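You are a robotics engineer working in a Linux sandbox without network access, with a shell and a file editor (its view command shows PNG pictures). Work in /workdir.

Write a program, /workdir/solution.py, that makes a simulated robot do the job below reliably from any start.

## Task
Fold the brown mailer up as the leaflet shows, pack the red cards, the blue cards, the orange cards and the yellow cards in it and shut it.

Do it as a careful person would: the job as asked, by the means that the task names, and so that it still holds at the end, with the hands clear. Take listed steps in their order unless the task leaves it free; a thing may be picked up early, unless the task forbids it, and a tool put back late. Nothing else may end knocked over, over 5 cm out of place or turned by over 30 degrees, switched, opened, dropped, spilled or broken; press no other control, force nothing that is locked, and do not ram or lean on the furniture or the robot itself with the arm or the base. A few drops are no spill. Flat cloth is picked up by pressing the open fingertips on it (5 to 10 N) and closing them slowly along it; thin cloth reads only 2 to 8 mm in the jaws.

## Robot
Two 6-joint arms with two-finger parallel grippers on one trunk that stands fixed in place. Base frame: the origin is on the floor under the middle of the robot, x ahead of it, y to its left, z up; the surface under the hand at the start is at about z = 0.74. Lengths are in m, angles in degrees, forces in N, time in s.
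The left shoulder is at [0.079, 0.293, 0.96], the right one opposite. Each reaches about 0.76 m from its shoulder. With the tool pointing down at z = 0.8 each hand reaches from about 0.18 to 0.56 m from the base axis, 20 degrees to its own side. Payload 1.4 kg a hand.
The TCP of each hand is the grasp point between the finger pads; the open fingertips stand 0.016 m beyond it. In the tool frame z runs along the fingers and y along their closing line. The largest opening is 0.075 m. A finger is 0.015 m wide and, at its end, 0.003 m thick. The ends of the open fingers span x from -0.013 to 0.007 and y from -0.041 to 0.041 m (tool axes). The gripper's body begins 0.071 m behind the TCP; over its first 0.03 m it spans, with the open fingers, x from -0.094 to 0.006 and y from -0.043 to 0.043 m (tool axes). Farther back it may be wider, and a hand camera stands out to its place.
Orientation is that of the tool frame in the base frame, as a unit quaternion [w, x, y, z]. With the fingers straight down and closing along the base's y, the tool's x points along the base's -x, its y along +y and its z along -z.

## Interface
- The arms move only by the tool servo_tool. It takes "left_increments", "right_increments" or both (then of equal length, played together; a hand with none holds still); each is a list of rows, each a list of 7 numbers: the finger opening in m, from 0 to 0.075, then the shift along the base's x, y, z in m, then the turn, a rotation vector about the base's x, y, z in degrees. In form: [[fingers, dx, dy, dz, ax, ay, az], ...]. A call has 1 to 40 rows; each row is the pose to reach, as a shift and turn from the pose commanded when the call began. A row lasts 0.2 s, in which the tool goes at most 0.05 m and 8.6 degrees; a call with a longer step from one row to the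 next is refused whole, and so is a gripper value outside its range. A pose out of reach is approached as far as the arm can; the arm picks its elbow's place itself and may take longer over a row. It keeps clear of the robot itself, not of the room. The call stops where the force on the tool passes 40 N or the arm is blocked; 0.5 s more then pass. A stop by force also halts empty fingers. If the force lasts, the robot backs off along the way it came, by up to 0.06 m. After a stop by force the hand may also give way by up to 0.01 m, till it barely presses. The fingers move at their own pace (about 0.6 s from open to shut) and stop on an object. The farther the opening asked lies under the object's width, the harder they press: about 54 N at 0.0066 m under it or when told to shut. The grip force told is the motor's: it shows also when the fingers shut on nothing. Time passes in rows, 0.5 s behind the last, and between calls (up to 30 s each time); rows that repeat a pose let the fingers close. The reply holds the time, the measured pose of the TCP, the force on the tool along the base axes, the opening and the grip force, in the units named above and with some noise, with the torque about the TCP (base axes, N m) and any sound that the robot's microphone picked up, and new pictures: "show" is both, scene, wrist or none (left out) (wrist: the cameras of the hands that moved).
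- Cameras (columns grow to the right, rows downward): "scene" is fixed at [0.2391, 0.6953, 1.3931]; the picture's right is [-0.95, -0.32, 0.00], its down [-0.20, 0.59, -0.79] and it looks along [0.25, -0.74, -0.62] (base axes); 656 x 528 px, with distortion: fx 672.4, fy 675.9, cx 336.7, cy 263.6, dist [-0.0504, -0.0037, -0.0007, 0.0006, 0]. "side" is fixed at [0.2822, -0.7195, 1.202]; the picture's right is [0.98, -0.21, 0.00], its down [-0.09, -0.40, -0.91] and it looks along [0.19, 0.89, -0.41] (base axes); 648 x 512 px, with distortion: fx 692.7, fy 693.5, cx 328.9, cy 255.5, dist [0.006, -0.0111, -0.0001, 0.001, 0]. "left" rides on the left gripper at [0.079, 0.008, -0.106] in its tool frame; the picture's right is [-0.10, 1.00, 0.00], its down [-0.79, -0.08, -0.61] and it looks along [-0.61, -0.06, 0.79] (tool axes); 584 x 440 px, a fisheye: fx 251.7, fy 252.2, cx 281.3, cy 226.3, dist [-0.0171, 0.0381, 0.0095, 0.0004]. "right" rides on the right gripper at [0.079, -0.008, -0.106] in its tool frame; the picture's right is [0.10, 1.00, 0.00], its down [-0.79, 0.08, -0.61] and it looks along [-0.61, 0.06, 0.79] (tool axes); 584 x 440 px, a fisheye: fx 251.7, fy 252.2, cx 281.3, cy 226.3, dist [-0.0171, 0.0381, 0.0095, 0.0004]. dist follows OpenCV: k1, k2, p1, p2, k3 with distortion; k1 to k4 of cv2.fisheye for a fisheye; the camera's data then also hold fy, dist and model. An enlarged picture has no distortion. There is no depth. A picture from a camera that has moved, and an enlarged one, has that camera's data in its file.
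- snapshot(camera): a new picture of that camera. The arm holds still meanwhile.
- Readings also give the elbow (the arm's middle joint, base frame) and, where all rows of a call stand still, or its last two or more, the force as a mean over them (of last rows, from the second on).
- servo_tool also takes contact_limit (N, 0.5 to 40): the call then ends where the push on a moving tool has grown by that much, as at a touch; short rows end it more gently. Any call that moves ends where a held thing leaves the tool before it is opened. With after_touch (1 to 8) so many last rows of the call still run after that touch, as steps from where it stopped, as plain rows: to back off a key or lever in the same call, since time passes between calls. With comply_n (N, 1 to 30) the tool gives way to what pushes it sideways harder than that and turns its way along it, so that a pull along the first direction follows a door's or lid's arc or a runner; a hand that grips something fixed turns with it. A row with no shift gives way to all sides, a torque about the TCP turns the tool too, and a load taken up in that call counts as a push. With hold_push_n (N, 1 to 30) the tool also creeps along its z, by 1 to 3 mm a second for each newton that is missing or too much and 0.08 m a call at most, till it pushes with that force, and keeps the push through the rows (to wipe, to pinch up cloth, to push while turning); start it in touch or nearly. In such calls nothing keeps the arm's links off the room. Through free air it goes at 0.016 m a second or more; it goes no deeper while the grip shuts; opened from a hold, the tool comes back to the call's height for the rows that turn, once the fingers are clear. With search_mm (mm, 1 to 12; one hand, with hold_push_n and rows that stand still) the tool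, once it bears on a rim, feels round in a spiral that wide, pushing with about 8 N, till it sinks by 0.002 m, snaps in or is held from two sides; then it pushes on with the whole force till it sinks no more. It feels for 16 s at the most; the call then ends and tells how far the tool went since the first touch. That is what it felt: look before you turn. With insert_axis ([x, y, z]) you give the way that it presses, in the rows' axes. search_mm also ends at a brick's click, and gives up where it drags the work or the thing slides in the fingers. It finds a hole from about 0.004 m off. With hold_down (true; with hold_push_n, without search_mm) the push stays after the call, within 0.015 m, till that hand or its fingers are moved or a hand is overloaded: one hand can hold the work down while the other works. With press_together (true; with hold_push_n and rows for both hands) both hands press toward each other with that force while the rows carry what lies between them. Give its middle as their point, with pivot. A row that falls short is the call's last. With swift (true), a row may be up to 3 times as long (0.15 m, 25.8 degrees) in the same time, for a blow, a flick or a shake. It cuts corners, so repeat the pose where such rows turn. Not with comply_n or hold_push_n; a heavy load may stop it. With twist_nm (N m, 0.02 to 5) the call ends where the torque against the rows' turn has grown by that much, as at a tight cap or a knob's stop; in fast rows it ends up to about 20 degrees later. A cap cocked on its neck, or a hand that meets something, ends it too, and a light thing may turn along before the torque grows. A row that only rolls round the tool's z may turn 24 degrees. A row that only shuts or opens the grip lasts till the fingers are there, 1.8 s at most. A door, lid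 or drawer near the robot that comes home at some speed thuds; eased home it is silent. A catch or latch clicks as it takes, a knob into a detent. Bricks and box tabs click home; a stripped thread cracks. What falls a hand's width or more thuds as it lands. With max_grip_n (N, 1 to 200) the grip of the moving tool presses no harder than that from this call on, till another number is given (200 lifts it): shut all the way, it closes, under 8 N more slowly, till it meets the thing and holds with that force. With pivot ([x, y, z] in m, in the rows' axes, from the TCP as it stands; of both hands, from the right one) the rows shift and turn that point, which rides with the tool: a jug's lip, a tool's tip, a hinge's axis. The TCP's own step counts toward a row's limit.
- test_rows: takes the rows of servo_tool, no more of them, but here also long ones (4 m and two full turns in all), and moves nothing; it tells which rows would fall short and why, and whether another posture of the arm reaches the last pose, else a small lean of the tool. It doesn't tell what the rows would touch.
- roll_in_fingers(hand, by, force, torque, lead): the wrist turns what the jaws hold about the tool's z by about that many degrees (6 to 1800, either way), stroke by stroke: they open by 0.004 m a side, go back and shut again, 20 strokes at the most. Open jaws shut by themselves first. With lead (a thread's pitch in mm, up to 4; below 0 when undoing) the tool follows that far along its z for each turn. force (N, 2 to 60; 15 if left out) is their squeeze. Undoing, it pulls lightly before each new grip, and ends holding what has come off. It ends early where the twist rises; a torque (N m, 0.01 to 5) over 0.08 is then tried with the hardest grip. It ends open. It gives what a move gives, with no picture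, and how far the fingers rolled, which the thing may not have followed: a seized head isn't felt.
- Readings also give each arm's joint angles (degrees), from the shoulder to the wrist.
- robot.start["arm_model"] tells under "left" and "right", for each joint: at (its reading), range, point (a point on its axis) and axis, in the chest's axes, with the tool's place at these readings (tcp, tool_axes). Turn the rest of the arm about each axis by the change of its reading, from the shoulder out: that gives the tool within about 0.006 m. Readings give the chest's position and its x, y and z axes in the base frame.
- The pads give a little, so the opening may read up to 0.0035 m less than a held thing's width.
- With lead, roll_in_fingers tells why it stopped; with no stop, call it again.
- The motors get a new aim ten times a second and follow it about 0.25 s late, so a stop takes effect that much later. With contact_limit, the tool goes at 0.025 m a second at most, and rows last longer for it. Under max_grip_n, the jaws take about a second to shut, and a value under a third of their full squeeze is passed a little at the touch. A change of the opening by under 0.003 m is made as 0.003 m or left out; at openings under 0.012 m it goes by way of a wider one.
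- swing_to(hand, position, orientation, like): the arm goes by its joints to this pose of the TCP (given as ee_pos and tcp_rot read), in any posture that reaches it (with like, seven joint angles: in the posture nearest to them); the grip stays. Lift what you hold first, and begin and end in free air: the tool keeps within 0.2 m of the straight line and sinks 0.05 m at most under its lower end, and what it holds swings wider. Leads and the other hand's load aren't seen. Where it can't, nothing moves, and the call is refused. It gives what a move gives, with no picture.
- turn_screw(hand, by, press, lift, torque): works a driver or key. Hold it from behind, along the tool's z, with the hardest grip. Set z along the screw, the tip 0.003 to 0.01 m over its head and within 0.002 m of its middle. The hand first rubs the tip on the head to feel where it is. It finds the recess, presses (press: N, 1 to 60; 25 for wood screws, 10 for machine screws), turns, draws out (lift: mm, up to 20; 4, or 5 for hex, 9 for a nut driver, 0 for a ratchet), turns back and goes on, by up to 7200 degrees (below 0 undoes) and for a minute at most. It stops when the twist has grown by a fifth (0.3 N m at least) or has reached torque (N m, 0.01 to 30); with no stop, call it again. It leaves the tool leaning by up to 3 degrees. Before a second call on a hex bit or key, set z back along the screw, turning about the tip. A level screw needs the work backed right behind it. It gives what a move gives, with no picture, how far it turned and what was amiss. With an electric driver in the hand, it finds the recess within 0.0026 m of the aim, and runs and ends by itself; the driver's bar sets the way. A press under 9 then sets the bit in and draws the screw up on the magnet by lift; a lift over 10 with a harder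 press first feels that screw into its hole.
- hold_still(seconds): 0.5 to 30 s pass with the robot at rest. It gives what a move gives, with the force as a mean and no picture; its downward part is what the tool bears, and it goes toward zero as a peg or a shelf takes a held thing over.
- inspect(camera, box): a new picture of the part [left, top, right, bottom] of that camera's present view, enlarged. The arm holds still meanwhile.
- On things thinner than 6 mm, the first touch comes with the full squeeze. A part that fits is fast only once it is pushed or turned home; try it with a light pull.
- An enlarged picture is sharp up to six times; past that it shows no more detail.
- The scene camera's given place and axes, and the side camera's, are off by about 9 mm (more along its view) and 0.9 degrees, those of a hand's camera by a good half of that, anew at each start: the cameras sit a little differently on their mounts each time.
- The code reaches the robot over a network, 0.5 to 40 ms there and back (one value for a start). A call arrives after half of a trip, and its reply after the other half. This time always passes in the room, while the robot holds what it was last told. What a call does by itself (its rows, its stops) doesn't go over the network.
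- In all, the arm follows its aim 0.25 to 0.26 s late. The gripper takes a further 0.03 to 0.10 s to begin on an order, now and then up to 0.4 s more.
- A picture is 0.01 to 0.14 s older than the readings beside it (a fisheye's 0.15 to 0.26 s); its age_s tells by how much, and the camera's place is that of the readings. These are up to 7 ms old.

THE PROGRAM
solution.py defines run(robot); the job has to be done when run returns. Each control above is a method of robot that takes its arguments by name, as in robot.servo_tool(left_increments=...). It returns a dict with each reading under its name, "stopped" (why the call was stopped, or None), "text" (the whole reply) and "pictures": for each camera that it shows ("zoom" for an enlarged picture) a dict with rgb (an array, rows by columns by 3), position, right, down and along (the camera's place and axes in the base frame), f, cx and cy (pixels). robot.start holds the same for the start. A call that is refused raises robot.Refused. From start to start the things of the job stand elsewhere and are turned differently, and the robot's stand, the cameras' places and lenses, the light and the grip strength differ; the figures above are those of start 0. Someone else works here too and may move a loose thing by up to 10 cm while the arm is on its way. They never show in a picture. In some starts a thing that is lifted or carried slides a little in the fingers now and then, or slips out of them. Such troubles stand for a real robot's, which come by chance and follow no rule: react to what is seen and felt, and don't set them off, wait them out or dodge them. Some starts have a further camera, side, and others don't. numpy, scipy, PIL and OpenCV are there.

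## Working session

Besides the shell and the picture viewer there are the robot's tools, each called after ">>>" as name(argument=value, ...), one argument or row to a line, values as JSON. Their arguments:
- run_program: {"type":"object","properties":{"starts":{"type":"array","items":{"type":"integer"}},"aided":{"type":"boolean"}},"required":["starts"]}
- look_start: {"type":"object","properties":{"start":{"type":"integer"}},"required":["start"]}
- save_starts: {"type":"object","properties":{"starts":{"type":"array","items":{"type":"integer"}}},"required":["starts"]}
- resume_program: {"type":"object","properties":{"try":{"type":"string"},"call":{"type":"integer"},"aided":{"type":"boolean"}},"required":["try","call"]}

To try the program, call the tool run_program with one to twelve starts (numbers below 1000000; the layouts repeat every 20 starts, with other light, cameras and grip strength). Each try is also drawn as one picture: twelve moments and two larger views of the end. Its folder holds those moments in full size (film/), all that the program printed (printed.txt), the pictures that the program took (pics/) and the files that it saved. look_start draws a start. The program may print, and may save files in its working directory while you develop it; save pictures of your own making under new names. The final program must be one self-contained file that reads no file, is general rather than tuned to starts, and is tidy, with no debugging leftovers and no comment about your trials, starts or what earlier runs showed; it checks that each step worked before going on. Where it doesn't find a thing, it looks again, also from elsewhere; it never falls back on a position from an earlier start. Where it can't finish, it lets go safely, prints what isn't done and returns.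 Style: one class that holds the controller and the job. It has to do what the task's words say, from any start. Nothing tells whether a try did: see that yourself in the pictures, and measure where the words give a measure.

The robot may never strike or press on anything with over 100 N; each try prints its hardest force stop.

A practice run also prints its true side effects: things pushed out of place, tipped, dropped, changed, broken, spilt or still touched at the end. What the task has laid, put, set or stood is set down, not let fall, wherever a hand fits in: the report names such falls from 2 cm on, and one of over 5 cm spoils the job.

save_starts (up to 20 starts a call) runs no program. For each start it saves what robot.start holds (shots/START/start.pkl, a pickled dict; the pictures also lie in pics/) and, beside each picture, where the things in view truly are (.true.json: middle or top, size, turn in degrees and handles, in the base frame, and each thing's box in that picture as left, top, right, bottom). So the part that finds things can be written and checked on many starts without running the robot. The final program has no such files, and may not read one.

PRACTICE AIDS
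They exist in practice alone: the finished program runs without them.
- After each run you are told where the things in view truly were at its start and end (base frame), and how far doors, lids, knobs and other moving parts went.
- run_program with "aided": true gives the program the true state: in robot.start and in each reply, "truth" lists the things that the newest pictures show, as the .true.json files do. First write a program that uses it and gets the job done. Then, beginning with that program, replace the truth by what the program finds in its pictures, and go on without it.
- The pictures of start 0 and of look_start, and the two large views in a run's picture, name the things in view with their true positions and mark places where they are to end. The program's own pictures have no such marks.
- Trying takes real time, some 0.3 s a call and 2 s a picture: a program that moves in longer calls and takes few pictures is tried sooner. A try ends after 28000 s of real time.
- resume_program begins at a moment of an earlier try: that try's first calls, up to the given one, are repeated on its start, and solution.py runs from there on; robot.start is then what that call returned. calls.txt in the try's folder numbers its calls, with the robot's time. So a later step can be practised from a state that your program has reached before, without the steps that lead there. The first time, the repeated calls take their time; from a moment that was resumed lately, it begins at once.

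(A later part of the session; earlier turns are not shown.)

>>> run_program(
  starts=[14],
  aided=true,
)

```text
start 14: the program ran to its end; ended at 218 s after 144 calls; force stops 0; side effects: none; picture: runs/018_start14/film.png
truly, at the start (base frame, m): brown mailer middle [0.387, -0.012, 0.741], turned -91.0 degrees; red cards middle [0.493, 0.213, 0.749], turned 0.0 degrees; brown mailer inside top [0.391, -0.012, 0.743], turned -91.0 degrees; blue cards middle [0.595, -0.2, 0.749], turned 2.0 degrees; orange cards middle [0.585, 0.191, 0.749], turned 10.0 degrees; yellow cards middle [0.673, -0.243, 0.749], turned -17.0 degrees; pink ticket roll middle [0.288, -0.433, 0.755], turned -65.0 degrees; pink ticket roll middle [0.36, -0.432, 0.755], turned -15.0 degrees; pink ticket roll middle [0.422, -0.388, 0.755], turned 10.0 degrees; pink ticket roll middle [0.284, -0.36, 0.755], turned -90.0 degrees; pink ticket roll middle [0.356, -0.358, 0.755], turned -40.0 degrees; peg stand middle [0.547, -0.39, 0.767], turned -90.0 degrees; brown mailer right inner wall middle [0.384, -0.198, 0.741], turned to 0.0 degrees (shut 90.0, open 0.0); brown mailer left inner wall middle [0.391, 0.175, 0.741], turned to 0.0 degrees (shut 90.0, open 0.0); brown mailer right wall top middle [0.385, -0.167, 0.741], turned to 0.0 degrees (shut 90.0, open 0.0); brown mailer left wall top middle [0.39, 0.143, 0.741], turned to 0.0 degrees (shut 90.0, open 0.0)
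truly, at the end (base frame, m): brown mailer middle [0.388, -0.013, 0.742], turned -91.0 degrees; red cards middle [0.493, 0.213, 0.749], turned 0.0 degrees; brown mailer inside top [0.392, -0.013, 0.743], turned -91.0 degrees; blue cards middle [0.595, -0.2, 0.749], turned 2.0 degrees; orange cards middle [0.585, 0.191, 0.749], turned 10.0 degrees; yellow cards middle [0.673, -0.243, 0.749], turned -17.0 degrees; brown mailer left lid wing middle [0.576, 0.087, 0.742], turned to 0.0 degrees (shut 90.0, open 0.0); brown mailer lid middle [0.572, -0.017, 0.741], turned to 0.0 degrees (shut 90.0, open 0.0); brown mailer right lid wing middle [0.572, -0.12, 0.744], turned to 5.8 degrees (shut 90.0, open 0.0); brown mailer left back ear middle [0.482, 0.103, 0.745], turned to 6.3 degrees (shut 90.0, open 0.0); brown mailer tuck flap middle [0.66, -0.018, 0.742], turned to 0.0 degrees (shut 90.0, open 0.0); brown mailer back wall middle [0.481, -0.015, 0.742], turned to -0.0 degrees (shut 90.0, open 0.0); brown mailer right back ear middle [0.478, -0.133, 0.748], turned to 12.6 degrees (shut 90.0, open 0.0); brown mailer left outer wall middle [0.39, 0.109, 0.742], turned to 0.0 degrees (shut 90.0, open 0.0); brown mailer left wall top middle [0.391, 0.142, 0.742], turned to 10.9 degrees (shut 90.0, open 0.0); brown mailer left inner wall middle [0.391, 0.173, 0.748], turned to -0.2 degrees (shut 90.0, open 0.0)
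truly, parts that move: brown mailer right inner wall turns from 90 (shut) to 0 (open) degrees: 0 at the start, 0 to 6.2 on the way, 0 at the end; brown mailer left inner wall turns from 90 (shut) to 0 (open) degrees: 0 at the start, -0.2 to 15 on the way, -0.2 at the end; brown mailer right wall top turns from 90 (shut) to 0 (open) degrees: 0 at the start, -0.2 to 6.8 on the way, -0.2 at the end; brown mailer left wall top turns from 90 (shut) to 0 (open) degrees: 0 at the start, 0 to 31.9 on the way, 10.9 at the end; brown mailer left outer wall turns from 90 (shut) to 0 (open) degrees: 0 at the start, 0 to 5.9 on the way, 0 at the end; brown mailer front wall turns from 90 (shut) to 0 (open) degrees: 0 at the start, 0 to 0 on the way, 0 at the end; brown mailer back wall turns from 90 (shut) to 0 (open) degrees: -0 at the start, -0 to -0 on the way, -0 at the end; brown mailer left front ear turns from 90 (shut) to 0 (open) degrees: -0 at the start, -0 to 78.7 on the way, 39.7 at the end
-1 0 20 0 6 1 floor -1.7 reach -3.3 2/-0.4 7/-0.0 11/1.0 14/1.2 19/1.6 23/2.5 26/2.9 39/-5.6 45/-6.4 {}
-1 88 10 0 6 1 floor -3.3 reach -4.5 3/-0.2 4/0.1 9/0.2 14/0.5 17/1.0 21/1.3 27/1.3 30/1.4 36/1.7 {'right back ear': 35.7}
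-1 -88 20 0 6 0 floor -0.3 reach -4.3 4/-0.7 9/-0.7 15/-0.4 20/-0.5 26/-0.2 31/-0.4 40/0.2 46/0.2 52/0.3 {'right front ear': 51.3}
-1 192 10 15 6 0 floor -3.1 reach -4.8 6/-0.6 8/-0.5 12/-0.5 14/-0.4 17/-0.4 21/-0.2 91/-18.0 98/-9.9 100/-4.0 {'right lid wing': 5.8, 'right back ear': 12.6}
1 0 10 0 6 0 floor -3.1 reach -1.1 4/-0.2 9/0.1 14/0.8 19/1.4 24/1.5 29/1.8 34/2.6 40/3.5 47/1.2 {'left inner wall': 15.0, 'left wall top': 31.9, 'left outer wall': 0.9, 'right front ear': 22.5, 'right back ear': 12.6}
1 88 20 0 9 1 floor -4.6 reach -2.4 2/-0.6 3/-0.6 6/-0.2 8/-0.1 13/0.1 17/0.4 19/0.6 25/0.8 48/-16.2 {'left back ear': 6.3, 'right back ear': 12.6, 'left wall top': 10.9, 'right lid wing': 5.8}
1 -88 10 0 9 0 floor -2.1 reach -4.7 4/-1.7 10/-1.2 16/-1.0 21/-0.9 27/-1.1 34/-0.6 46/-0.4 55/-0.4 90/1.2 {'left front ear': 55.7, 'right front ear': 22.5, 'left wall top': 10.9}
1 192 10 15 9 1 floor -3.3 reach -5.4 1/-1.1 3/-0.7 1/-0.4 8/0.2 7/0.3 9/0.4 10/0.4 12/0.8 16/1.2 {'left lid wing': 13.8, 'right lid wing': 5.8, 'left back ear': 6.3, 'right back ear': 12.6, 'left wall top': 10.9}
```

```bash
cd /workdir; ls; ls src dev tmp runs; wc -l src/*; cat src/b.sh 2>/dev/null || cat b.sh
```

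```text
__pycache__
b.sh
dev
mk.sh
pics
runs
shots
solution.py
src
start0
tmp
dev:
a1.py
a2.py
a3.py
a4.py
a5.py
a6.py
a7.py
base.py
cal.pkl
cal.py
colmodel.pkl
e1.py
e2.py
e3.py
e4.py
e5.py
e6.py
e7.py
e8.py
mock.py
model.py

runs:
002_start0
003_start0
004_start14
004_start2
004_start5
005_start14
006_start14
007_start14
008_start14
009_start14
010_start14
011_start14
012_start14
013_start14
014_start14
015_start0
016_start14
017_start14
018_start14

src:
00_head.py
10_arm.py
30_fold.py
90_dev.py
cfg.json
x1.txt

tmp:
a1.pkl
col2.pkl
fing.pkl
geo.py
id.pkl
k1.py
k2.py
lay.png
lay.py
log.pkl
m1.png
m2.png
mont.py
r1.png
r2.png
rect.py
  146 src/00_head.py
  154 src/10_arm.py
   75 src/30_fold.py
   69 src/90_dev.py
    1 src/cfg.json
   22 src/x1.txt
  467 total
#!/bin/bash
# usage: b.sh 'json cfg'
cd /workdir/src && echo "$1" > cfg.json && cat [0-8]*.py 90_dev.py > ../solution.py && python3 -m py_compile ../solution.py
```

```bash
cd /workdir; cat src/00_head.py src/10_arm.py
```

```text
"""Folds a roll-end mailer, packs four packs of cards in it and shuts it.

Lengths are in mm and angles in degrees, except joint angles (radians). The mailer's frame has its
origin in the middle of the base panel, u toward the lid, v to the left and w up.
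"""
from collections import namedtuple

import cv2
import numpy as np
from scipy.optimize import least_squares
from scipy.spatial.transform import Rotation

LEFT, RIGHT = 1, -1
HAND = {LEFT: 'left', RIGHT: 'right'}
JOINTS = [0, 1, 3, 4, 5, 6]
U, V, W = np.eye(3)

SERVO_GIVE = np.radians([0.72, 0.72, 0.72, 5.3, 5.3, 5.3])  # per N m
DRIVE_GIVE = np.radians([0.0, 0.04, 0.14, 0.5, 0.5, 0.5])  # per N m, unseen by the encoders
LINK_WEIGHT = 9.81 * np.array([0.2, 1.47, 0.98, 0.47, 0.40, 0.75])
TIP = np.array([-3.0, 0.0, 16.0])
HALF = 1.5  # half the card's thickness

Way = namedtuple('Way', 'pose grip push')
Panel = namedtuple('Panel', 'parent axis point outline')


def sin(a):
    return np.sin(np.radians(a))


def cos(a):
    return np.cos(np.radians(a))


def unit(v):
    return np.asarray(v, float) / np.linalg.norm(v)


def rot(v):
    return cv2.Rodrigues(np.asarray(v, float))[0]


def turn(axis, angle):
    return rot(np.asarray(axis) * np.radians(angle))


def rotvec(R):
    return Rotation.from_matrix(R).as_rotvec()


def pose(R, p):
    T = np.eye(4)
    T[:3, :3], T[:3, 3] = R, p
    return T


def inv(T):
    return pose(T[:3, :3].T, -T[:3, :3].T @ T[:3, 3])


def hinge(axis, point, radians):
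    R = rot(np.asarray(axis) * radians)
    return pose(R, point - R @ point)


def apply(T, P):
    return np.asarray(P, float) @ T[:3, :3].T + T[:3, 3]


def blend(A, B, t):
    R = rot(t * rotvec(B[:3, :3] @ A[:3, :3].T)) @ A[:3, :3]
    return pose(R, A[:3, 3] + t * (B[:3, 3] - A[:3, 3]))


def lean(side, out=0.0, ahead=0.0, swing=0.0):
    """Fingers down and camera toward the robot; the wrist then leans `out` to its side, the fingers
    point `ahead`, and the camera swings outward about the upright."""
    return turn(W, -side * swing) @ turn(U, -side * out) @ turn(V, 180 - ahead)


def inside(outline, P):
    x, y = P[:, 0, None], P[:, 1, None]
    a, b = outline, np.roll(outline, -1, 0)
    cross = (b[:, 0] - a[:, 0]) * (y - a[:, 1]) / (b[:, 1] - a[:, 1] + 1e-12) + a[:, 0]
    return (((a[:, 1] > y) != (b[:, 1] > y)) & (x < cross)).sum(1) % 2 == 1


def finger_points(grip, which=(1, -1)):
    """Points on the fingers' faces, in the tool's frame."""
    h = np.r_[np.arange(0, 40, 1.0), np.arange(40, 79, 3.0)][:, None]
    back = np.interp(h, [0, 48, 60, 66], [-9, -50, -72, -92])
    x = back + (3.5 - back) * np.linspace(0, 1, 7)
    thick = np.interp(h, [0, 26, 65], [2.5, 7, 23])
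    faces = [np.broadcast_arrays(x, k * (grip / 2 + t), TIP[2] - h) for k in which for t in (0, thick)]
    return np.concatenate([np.stack(f, -1).reshape(-1, 3) for f in faces])


def blank_panels():
    panels = {}

    def add(name, parent, axis, point, outline):
        panels[name] = Panel(parent, axis, np.array(point, float), np.array(outline, float))

    def mirror(points):
        return [(u, -v) for u, v in points][::-1]

    notch = [(-121.7 + 11 * cos(a), 11 * sin(a)) for a in np.linspace(90, -90, 7)]
    corner = [(278 + 20 * cos(a), 57 + 20 * sin(a)) for a in np.linspace(0, 90, 5)] + [(246.6, 77)]
    ear = [(67.3, 90), (120, 90), (117, 126), (104, 148.7), (71, 148.7), (67.3, 145)]
    half = [(61.2, 158.1), (58.5, 213.2), (46, 213.2), (43.5, 216.6), (24, 216.6), (21.5, 213.2)]
    wing = [(124, 82), (240, 82), (224, 130), (177, 130), (160, 122.3), (143, 111), (131, 98)]
    add('base', None, V, (0, 0, 0), [(-64, -93.3), (64, -93.3), (64, 93.3), (-64, 93.3)])
    add('front', 'base', V, (-64, 0, 0), [(-64, -90), (-64, 90), (-121.7, 90)] + notch + [(-121.7, -90)])
    add('back', 'base', -V, (64, 0, 0), [(64, -90), (122.3, -90), (122.3, 90), (64, 90)])
    add('lid', 'back', -V, (122.3, 0, 0), [(122.3, -82), (246.6, -82), (246.6, 82), (122.3, 82)])
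    add('flap', 'lid', -V, (246.6, 0, 0), mirror(corner) + corner)
    for s in HAND:
        for name, parent, v, outline in (
                ('back ear', 'back', 90, ear),
                ('front ear', 'front', 90, [(-u, v) for u, v in ear][::-1]),
                ('outer', 'base', 93.3, [(-65.5, 93.3), (65.5, 93.3), (65.5, 151.3), (-65.5, 151.3)]),
                ('top', ('outer', s), 151.3, [(-61.5, 151.3), (61.5, 151.3), (61.2, 158.1), (-61.2, 158.1)]),
                ('inner', ('top', s), 158.1, half + [(-u, v) for u, v in half][::-1]),
                ('wing', 'lid', 82, wing)):
            add((name, s), parent, s * U, (0, s * v, 0), outline if s > 0 else mirror(outline))
    return panels


PANELS = blank_panels()
SLOTS = [np.array([(a * 20.5, b * 83.7), (a * 47, b * 83.7), (a * 47, b * 88.3), (a * 20.5, b * 88.3)])
         for a in (1, -1) for b in (1, -1)]


def panel_poses(angles):
    """Where each panel's flat coordinates lie in the mailer's frame, for these crease angles."""
    poses = {None: np.eye(4)}
    for name, p in PANELS.items():
        poses[name] = poses[p.parent] @ hinge(p.axis, p.point, np.radians(angles.get(name, 0)))
    return poses


class Setback(Exception):
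    """A step did not work and trying again did not help."""


class MailerPacker:
    def __init__(self, robot):
        self.robot = robot
        self.reading = robot.start
        self.arm = {s: self.load_arm(s) for s in HAND}
        self.trim = {s: np.zeros(12) for s in HAND}
        self.aim = {s: self.read_pose(s) for s in HAND}
        self.goal = {s: Way(self.tool(s), 1000 * self.reading[HAND[s] + '_grip_width'], np.zeros(3)) for s in HAND}
        self.box = np.eye(4)
        self.angles = {}
        self.heard = []

    # ---- Kinematics ----

    def load_arm(self, s):
        start = self.robot.start
        model = start['arm_model'][HAND[s]]
        chest = pose(np.array(start['chest axes']).T, 1000 * np.array(start['chest position']))
        axes = Rotation.from_matrix(np.array(model['tool_axes']).T).as_matrix()
        return dict(at=np.radians(model['at'])[JOINTS], range=np.radians(model['range'])[JOINTS],
                    point=apply(chest, 1000 * np.array(model['point'])[JOINTS]),
                    axis=np.array([unit(model['axis'][i]) for i in JOINTS]) @ chest[:3, :3].T,
                    tool=chest @ pose(axes, 1000 * np.array(model['tcp'])))

    def chain(self, s, q):
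        """The tool's pose, and a point on and the axis of each joint."""
        arm, T, points, axes = self.arm[s], np.eye(4), [], []
        for point, axis, angle in zip(arm['point'], arm['axis'], q - arm['at']):
            points.append(T[:3, :3] @ point + T[:3, 3])
            axes.append(T[:3, :3] @ axis)
            T = T @ hinge(axis, point, angle)
        return T @ arm['tool'], np.array(points), np.array(axes)

    def solve(self, s, target, q):
        """The joint angles near q that put the tool at the target, and whether they do."""
        q = np.array(q, float)
        for _ in range(50):
            T, points, axes = self.chain(s, q)
            error = np.r_[(target[:3, 3] - T[:3, 3]) / 1000, rotvec(target[:3, :3] @ T[:3, :3].T)]
            if np.abs(error).max() < 2e-5:
                break
            J = np.vstack([np.cross(axes, T[:3, 3] - points).T / 1000, axes.T])
            step = np.linalg.solve(J.T @ J + 1e-5 * np.eye(6), J.T @ error)
            q += step * min(1, 0.4 / np.abs(step).max())
        return q, np.abs(error).max() < 1e-3

    def weight_torque(self, s, q):
        T, P, axes = self.chain(s, q)
        centres = np.array([P[1], *(P[1:5] + P[2:6]) / 2, apply(T, [-35, 0, -100])])
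        arms = np.array([LINK_WEIGHT[i:] @ (centres[i:] - P[i]) for i in range(6)]) / 1000
        return axes[:, 1] * arms[:, 0] - axes[:, 0] * arms[:, 1]

    def slack(self, s, q):
        """How far the joints truly lie from their readings."""
        return self.trim[s][:6] + (DRIVE_GIVE + self.trim[s][6:]) * self.weight_torque(s, q)

    def read_pose(self, s):
        w, x, y, z = self.reading[HAND[s] + '_tcp_rot']
        return pose(Rotation.from_quat([x, y, z, w]).as_matrix(), 1000 * np.array(self.reading[HAND[s] + '_ee_pos']))

    def joints(self, s):
        return self.solve(s, self.read_pose(s), np.radians(self.reading[HAND[s] + '_joint angles'])[JOINTS])[0]

    def tool(self, s):
        q = self.joints(s)
        return self.chain(s, q + self.slack(s, q))[0]

    def tip(self, s, point=TIP):
        return apply(inv(self.box) @ self.tool(s), point)

    def opening(self, s):
        return 1000 * self.reading[HAND[s] + '_grip_width']

    # ---- Motion ----

    def way(self, place, R, grip=0.0, point=TIP, push=(0, 0, 0)):
        """The tool's `point` at a place in the mailer's frame, pushing with a force in N."""
        return Way(self.box @ pose(R, place - R @ point), grip, self.box[:3, :3] @ push)

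    def shifted(self, way, shift=(0, 0, 0), grip=None, push=(0, 0, 0)):
        R = self.box[:3, :3]
        return Way(pose(way.pose[:3, :3], way.pose[:3, 3] + R @ shift), way.grip if grip is None else grip, R @ push)

    def command(self, s, way, q):
        """The pose to ask for so that the soft arm reaches the way point and pushes as it says."""
        q, _ = self.solve(s, way.pose, q)
        T, points, axes = self.chain(s, q)
        torque = np.cross(axes, apply(T, TIP) - points) @ way.push / 1000
        return self.chain(s, q - self.slack(s, q) + (SERVO_GIVE + DRIVE_GIVE) * torque)[0], q

    def move(self, paths, speed=120.0, rest=0, **options):
        """Runs the hands' way points side by side at a speed in mm/s; tells whether all were reached."""
        paths = {s: [self.goal[s]] + (p if isinstance(p, list) else [p]) for s, p in paths.items()}
        rows = {s: [] for s in paths}
        q = {s: self.joints(s) for s in paths}
        for i in range(1, max(map(len, paths.values()))):
            legs = {s: (p[min(i - 1, len(p) - 1)], p[min(i, len(p) - 1)]) for s, p in paths.items()}
            count = max(self.row_count(a, b, speed) for a, b in legs.values())
            for s, (a, b) in legs.items():
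                for t in np.arange(1, count + 1) / count:
                    way = Way(blend(a.pose, b.pose, t), a.grip + t * (b.grip - a.grip), a.push + t * (b.push - a.push))
                    aim, q[s] = self.command(s, way, q[s])
                    rows[s].append((aim, way.grip))
        for s in paths:
            rows[s] += rows[s][-1:] * rest
            self.goal[s] = paths[s][-1]
        return self.play(rows, options)

    @staticmethod
    def row_count(a, b, speed):
        shift = np.linalg.norm(b.pose[:3, 3] - a.pose[:3, 3]) + 2 * np.linalg.norm(b.push - a.push)
        angle = np.degrees(np.linalg.norm(rotvec(b.pose[:3, :3] @ a.pose[:3, :3].T)))
        return max(1, int(np.ceil(max(5 * shift / speed, angle / min(7, speed / 8), 1.5 * abs(b.grip - a.grip) / speed))))

    def play(self, rows, options):
        rows = self.limit_steps(rows)
        for first in range(0, len(next(iter(rows.values()))), 40):
            increments = {}
            for s, path in rows.items():
                start, part = self.aim[s], path[first:first + 40]
                increments[HAND[s] + '_increments'] = [
                    np.r_[np.clip(grip, 0, 75) / 1000, (T[:3, 3] - start[:3, 3]) / 1000,
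                          np.degrees(rotvec(T[:3, :3] @ start[:3, :3].T))].tolist() for T, grip in part]
                self.aim[s] = part[-1][0]
            self.reading = self.robot.servo_tool(**increments, **options)
            text = self.reading['text']
            self.heard += [line for line in text.split('\n') if 'click' in line]
            if self.reading['stopped'] or 'short by' in text:
                for s in rows:
                    self.aim[s] = self.read_pose(s)
                    self.goal[s] = Way(self.tool(s), self.goal[s].grip, np.zeros(3))
                return False
        return True

    def limit_steps(self, rows):
        """Splits the rows that are longer than the robot takes."""
        last, split = {s: self.aim[s] for s in rows}, {s: [] for s in rows}
        for row in zip(*rows.values()):
            steps = [inv(last[s]) @ T for s, (T, _) in zip(rows, row)]
            count = int(max(max(np.linalg.norm(D[:3, 3]) / 45, np.linalg.norm(rotvec(D[:3, :3])) / 0.14) for D in steps)) + 1
            for s, (T, grip) in zip(rows, row):
                split[s] += [(blend(last[s], T, (i + 1) / count), grip) for i in range(count)]
                last[s] = T
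        return split

    def against(self, angles, panel, spot, R, grip=0.0, finger=(1, -1), gap=0.0):
        """The way point with the fingertip behind a spot of a panel's outer face, as deep as lets the
        finger just touch the panel."""
        T = panel_poses(angles)[panel]
        point = TIP + V * np.mean(finger) * grip / 2
        points = (finger_points(grip, finger) - point) @ R.T @ T[:3, :3] + [*spot, 0]
        depth = points[inside(PANELS[panel].outline, points), 2].max(initial=0)
        return self.way(apply(T, [*spot, -HALF - depth - gap]), R, grip, point)
```

```bash
cd /workdir; cat src/30_fold.py src/90_dev.py; cat src/x1.txt
```

```text
    # ---- Holding ----

    def hover(self, s, way, height):
        """Rises, crosses over and stops at a height above the way point."""
        here, above = self.goal[s], self.shifted(way, height * W)
        rise = max(0, apply(above.pose, TIP)[2] - apply(here.pose, TIP)[2])
        return [self.shifted(here, rise * W), above] if rise > 1 else [self.shifted(above, max(0, here.pose[2, 3] - above.pose[2, 3]) * W), above]

    def hold_down(self, s, spot, R, force=14.0, height=75):
        way = self.way([*spot, HALF], R)
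        self.move({s: self.hover(s, way, height) + [self.shifted(way, 8 * W)]})
        self.move({s: [way, self.shifted(way, push=-force * W)]}, speed=30)

    def lift_off(self, s, height=75, grip=None):
        here = self.shifted(self.goal[s], grip=grip)
        self.move({s: here}, speed=40, rest=2)
        self.move({s: self.shifted(here, height * W)})

    # ---- Folding ----

    def lift_edge(self, s, edge, inward, R, length, angle=45):
        """Raises a flat panel's edge by friction: a finger pad rests on the table, pushes the edge toward
        the crease and rises along its arc."""
        pad = TIP - V * 20 * np.sign(inward @ R[:, 1])
        at = lambda out, up, push=(0, 0, 0): self.way(edge - out * inward + up * W, R, 40, pad, push)
        self.move({s: self.hover(s, at(9, 0), 75) + [at(9, 8)]})
        self.move({s: [at(9, -HALF), at(9, -HALF, -4 * W)]}, speed=20, rest=2)
        floor = self.tip(s, pad)[2]
        self.move({s: [at(0, floor, -2.5 * W), at(0, floor, 6 * inward - 1.5 * W)]}, speed=20, rest=2)
        reach = (edge - self.tip(s, pad)) @ inward
        self.note('edge', floor, reach)
        arc = [at(reach - length * (1 - cos(a)), floor + length * sin(a), (6 - a / 15) * (cos(a) * inward - sin(a) * W) + 0.7 * W)
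               for a in np.linspace(5, angle, 9)]
        self.move({s: arc}, speed=18, rest=1)
        self.move({s: [at(reach - length * (1 - cos(angle)), floor + length * sin(angle)), at(14, 0.7 * length * sin(angle)), at(14, 2)]}, speed=50)

    def pad_arc(self, crease, inward, R, length, angles, bite=13):
        """Way points of a finger pad that folds a panel: first by its edge, then by its face."""
        pad = TIP - V * 20 * np.sign(inward @ R[:, 1])
        slope = np.degrees(np.arcsin(inward @ R[:, 2]))
        ways = []
        for a in angles:
            along, normal = sin(a) * W - cos(a) * inward, -sin(a) * inward - cos(a) * W
            reach = bite * (sin(slope) * inward - cos(slope) * W if a < 90 - slope else -along)
            ways.append(self.way(crease + length * along + HALF * normal + reach, R, 40, pad))
        return ways

    def fold_flat(self, s, crease, inward, R, length, first=12):
        """Folds a raised panel right over and presses it, so that it stands as upright as card will."""
        arc = self.pad_arc(crease, inward, R, length, np.linspace(first, 174, 19))
        self.move({s: arc + [self.shifted(arc[-1], push=-4 * W)]}, speed=45, rest=2)
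        self.peek('pressed')
        back = self.pad_arc(crease, inward, R, length, np.linspace(174, 62, 8))
        self.move({s: back + [self.shifted(back[-1], 45 * W - 10 * inward)]}, speed=70)

    def crease_wing(self, s):
        ahead = 15
        self.hold_down(-s, (192, -s * 30), lean(-s, 20, ahead))
        R = lean(s, 20, ahead)
        self.lift_edge(s, np.array([192, s * 130, 0]), -s * V, R, 48)
        self.peek('lifted')
        self.fold_flat(s, np.array([192, s * 82, 0]), -s * V, R, 48)
        self.lift_off(-s)
        self.peek('wing')

    def crease_inner_wall(self, s):
        ahead = 0
        self.hold_down(-s, (0, -s * 30), lean(-s, 20, ahead))
        R = lean(s, 20, ahead)
        self.lift_edge(s, np.array([0, s * 213.2, 0]), -s * V, R, 62, angle=55)
        self.peek('lifted')
        self.fold_flat(s, np.array([0, s * 153, 0]), -s * V, R, 60)
        self.lift_off(-s)
        self.peek('inner')


import pickle, json, time, os
np.set_printoptions(precision=1, suppress=True, linewidth=170)
CFG = json.load(open('/workdir/src/cfg.json'))
NAMES = {'front wall': 'front', 'back wall': 'back', 'lid': 'lid', 'tuck flap': 'flap', 'lid flap': 'flap', 'flap': 'flap'}
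for _s in HAND:
    for _a, _b in (('back ear', 'back ear'), ('front ear', 'front ear'), ('outer wall', 'outer'), ('wall top', 'top'), ('inner wall', 'inner'), ('lid wing', 'wing')):
        NAMES[HAND[_s] + ' ' + _a] = (_b, _s)
def short(n): return n if isinstance(n, str) else ''.join(w[0] for w in n[0].split()) + 'LR'[n[1] < 0]
class Proxy:
    def __init__(s, robot): s._r = robot; s.n = 0; s.start = robot.start; s.Refused = robot.Refused
    def __getattr__(s, name):
        f = getattr(s._r, name)
        def g(**kw):
            s.n += 1; r = f(**kw)
            odd = [l for l in r['text'].split('\n') if name == 'servo_tool' and not l.startswith(('t:', 'left_', 'right_', 'chest', 'left joints allow', 'right joints allow', 'stops so far'))]
            if odd: print('NOTE', s.n, [o[:230] for o in odd])
            return r
        return g
class Dev(MailerPacker):
    def note(self, *a): print(*[np.round(x, 1) if isinstance(x, (float, np.ndarray)) else x for x in a])
    def zoom(self, cam, half=190, at=(30, 0, 45)):
        p = self.first['pictures'][cam]
        C = pose(np.stack([p['right'], p['down'], p['along']], 1), 1000 * np.array(p['position']))
        P = apply(inv(C) @ self.box, at); u = P[:2] / P[2] * p['f'] + [p['cx'], p['cy']]; r = half * p['f'] / P[2]; h, w = p['rgb'].shape[:2]
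        return self.robot.inspect(camera=cam, box=[int(max(0, u[0] - r)), int(max(0, u[1] - r * .8)), int(min(w, u[0] + r)), int(min(h, u[1] + r * .8))])
    def peek(self, tag, half=230, at=(50, 0, 45), cams=('scene', 'side')):
        A, seen = {}, {}
        for cam in cams:
            if cam not in self.first['pictures']: continue
            for t in self.zoom(cam, half, at).get('truth') or []:
                seen[t['name']] = t
                if 'now' in t: A[NAMES.get(t['name'][13:], t['name'])] = t['now']
        self.true_angles = {**getattr(self, 'true_angles', {}), **A}; self.seen = {**getattr(self, 'seen', {}), **seen}
        m = seen.get('brown mailer'); where = ''
        if m:
            self.true_box = self.box_of(seen); D = inv(self.box) @ self.true_box @ self.gauge
            where = 'off %s %.1f tilt %s' % (D[:3, 3], np.degrees(rotvec(D[:3, :3])[2]), m['tilt'])
        print('#%d t%.0f %s:' % (self.robot.n, self.reading['t'], tag), ' '.join('%s %.0f' % (short(k), v) for k, v in sorted(A.items(), key=lambda kv: short(kv[0])) if abs(v) > 0.7), where)
    def box_of(self, seen):
        m = seen['brown mailer']; P, Q = [[0, 0]], [m['centre'][:2]]
        for n, t in seen.items():
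            k = NAMES.get(n[13:])
            if k and 'pivot' in t:
                pn = PANELS[k]; T = panel_poses(self.true_angles)[pn.parent]
                if pn.parent == 'base' or (pn.parent in ('back', ) and abs(self.true_angles.get('back', 0)) < 1 and k == 'lid') or k[0] == 'top': P.append(apply(T, pn.point)[:2]); Q.append(t['pivot'][:2])
        P, Q = np.array(P, float), 1000 * np.array(Q); yaw = np.radians(m['yaw'] + 90)
        if len(P) > 2:
            p, q = P - P.mean(0), Q - Q.mean(0); y2 = np.arctan2((p[:, 0] * q[:, 1] - p[:, 1] * q[:, 0]).sum(), (p * q).sum()); yaw += np.clip(y2 - yaw, -0.009, 0.009)
        R = rot(yaw * W); return pose(R, [*(Q.mean(0) - R[:2, :2] @ P.mean(0)), 741.5])
    def locate(self, tag='locate'):
        self.peek(tag); self.box = self.true_box @ self.gauge; self.angles = dict(self.true_angles)
    def checkpoint(self, name):
        pickle.dump(({k: ({s: tuple(w) for s, w in v.items()} if k == 'goal' else v) for k, v in self.__dict__.items() if k != 'robot'}, self.robot.n), open('ck_%s.pkl' % name, 'wb'))
        print('== checkpoint', name, 'call', self.robot.n)
def run(robot):
    robot = Proxy(robot)
    if CFG.get('resume'):
        job = Dev.__new__(Dev); d, robot.n = pickle.load(open('/workdir/runs/%s/ck_%s.pkl' % tuple(CFG['resume']), 'rb')); job.__dict__.update(d); job.robot = robot; job.reading = robot.start; job.goal = {s: Way(*w) for s, w in job.goal.items()}
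    else:
        job = Dev(robot); job.first = robot.start; job.true_angles = {}
        if CFG.get('cal'):
            K = pickle.load(open('/workdir/dev/cal.pkl', 'rb'))[CFG['cal']]
            job.trim = {s: K[HAND[s]][:12] for s in HAND}; job.box = K['M'].copy(); job.box[:3, 3] *= 1000
            job.goal = {s: job.goal[s]._replace(pose=job.tool(s)) for s in HAND}
            job.gauge = inv(job.box_of({t['name']: t for t in robot.start['truth']})) @ job.box
    for i, step in enumerate(CFG['steps']):
        if step.startswith('@'): job.checkpoint(step[1:])
        else: exec(step, dict(globals(), j=job))
def trial(s,u,v,L,tilt,ahead,F,mode):
    inward=-s*V; edge=np.array([u,s*v,0])
    j.hold_down(-s,(u,-s*30),lean(-s,20,ahead),force=16)
    R=lean(s,tilt,ahead); pad=TIP-V*20*np.sign(inward@R[:,1])
    at=lambda out,up,push=(0,0,0): j.way(edge-out*inward+up*W,R,40,pad,push)
    j.move({s:j.hover(s,at(9,0),75)+[at(9,10)]})
    j.move({s:[at(9,-HALF),at(9,-HALF,-4*W)]},speed=20,rest=2); fl=j.tip(s,pad)[2]
    j.move({s:[at(0,fl,-2.5*W),at(0,fl,F*inward-1.5*W)]},speed=25,rest=2); t0=j.tip(s,pad); out=[]; reach=(edge-t0)@inward
    for a in range(5,46,5):
        push=(F-a/15)*(cos(a)*inward-sin(a)*W) if mode else F*inward
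        j.move({s:at(reach-L*(1-cos(a)),fl+L*sin(a),push+0.7*W)},speed=18); d=j.tip(s,pad)-t0; out.append('%.0f/%.1f'%(np.degrees(np.arctan2(d[2],L-d@inward)),np.hypot(d[2],L-d@inward)-L))
    A={t['name'][13:]:t['now'] for t in j.zoom('scene',90,(u,s*(v-30),15)).get('truth') if abs(t.get('now',0))>.5}
    print(s,u,tilt,ahead,F,mode,'floor %.1f reach %.1f'%(fl,reach),*out,A)
    j.move({s:[at(reach-L*.3,fl+L*.7),at(12,L*.7),at(12,75)]},speed=60); j.lift_off(-s)
trial(RIGHT,0,213.2,62,20,0,6,1)
trial(RIGHT,88,148.7,58.7,10,0,6,1)
trial(RIGHT,-88,148.7,58.7,20,0,6,0)
trial(RIGHT,192,130,48,10,15,6,0)
trial(LEFT,0,213.2,62,10,0,6,0)
trial(LEFT,88,148.7,58.7,20,0,9,1)
trial(LEFT,-88,148.7,58.7,10,0,9,0)
trial(LEFT,192,130,48,10,15,9,1)
```

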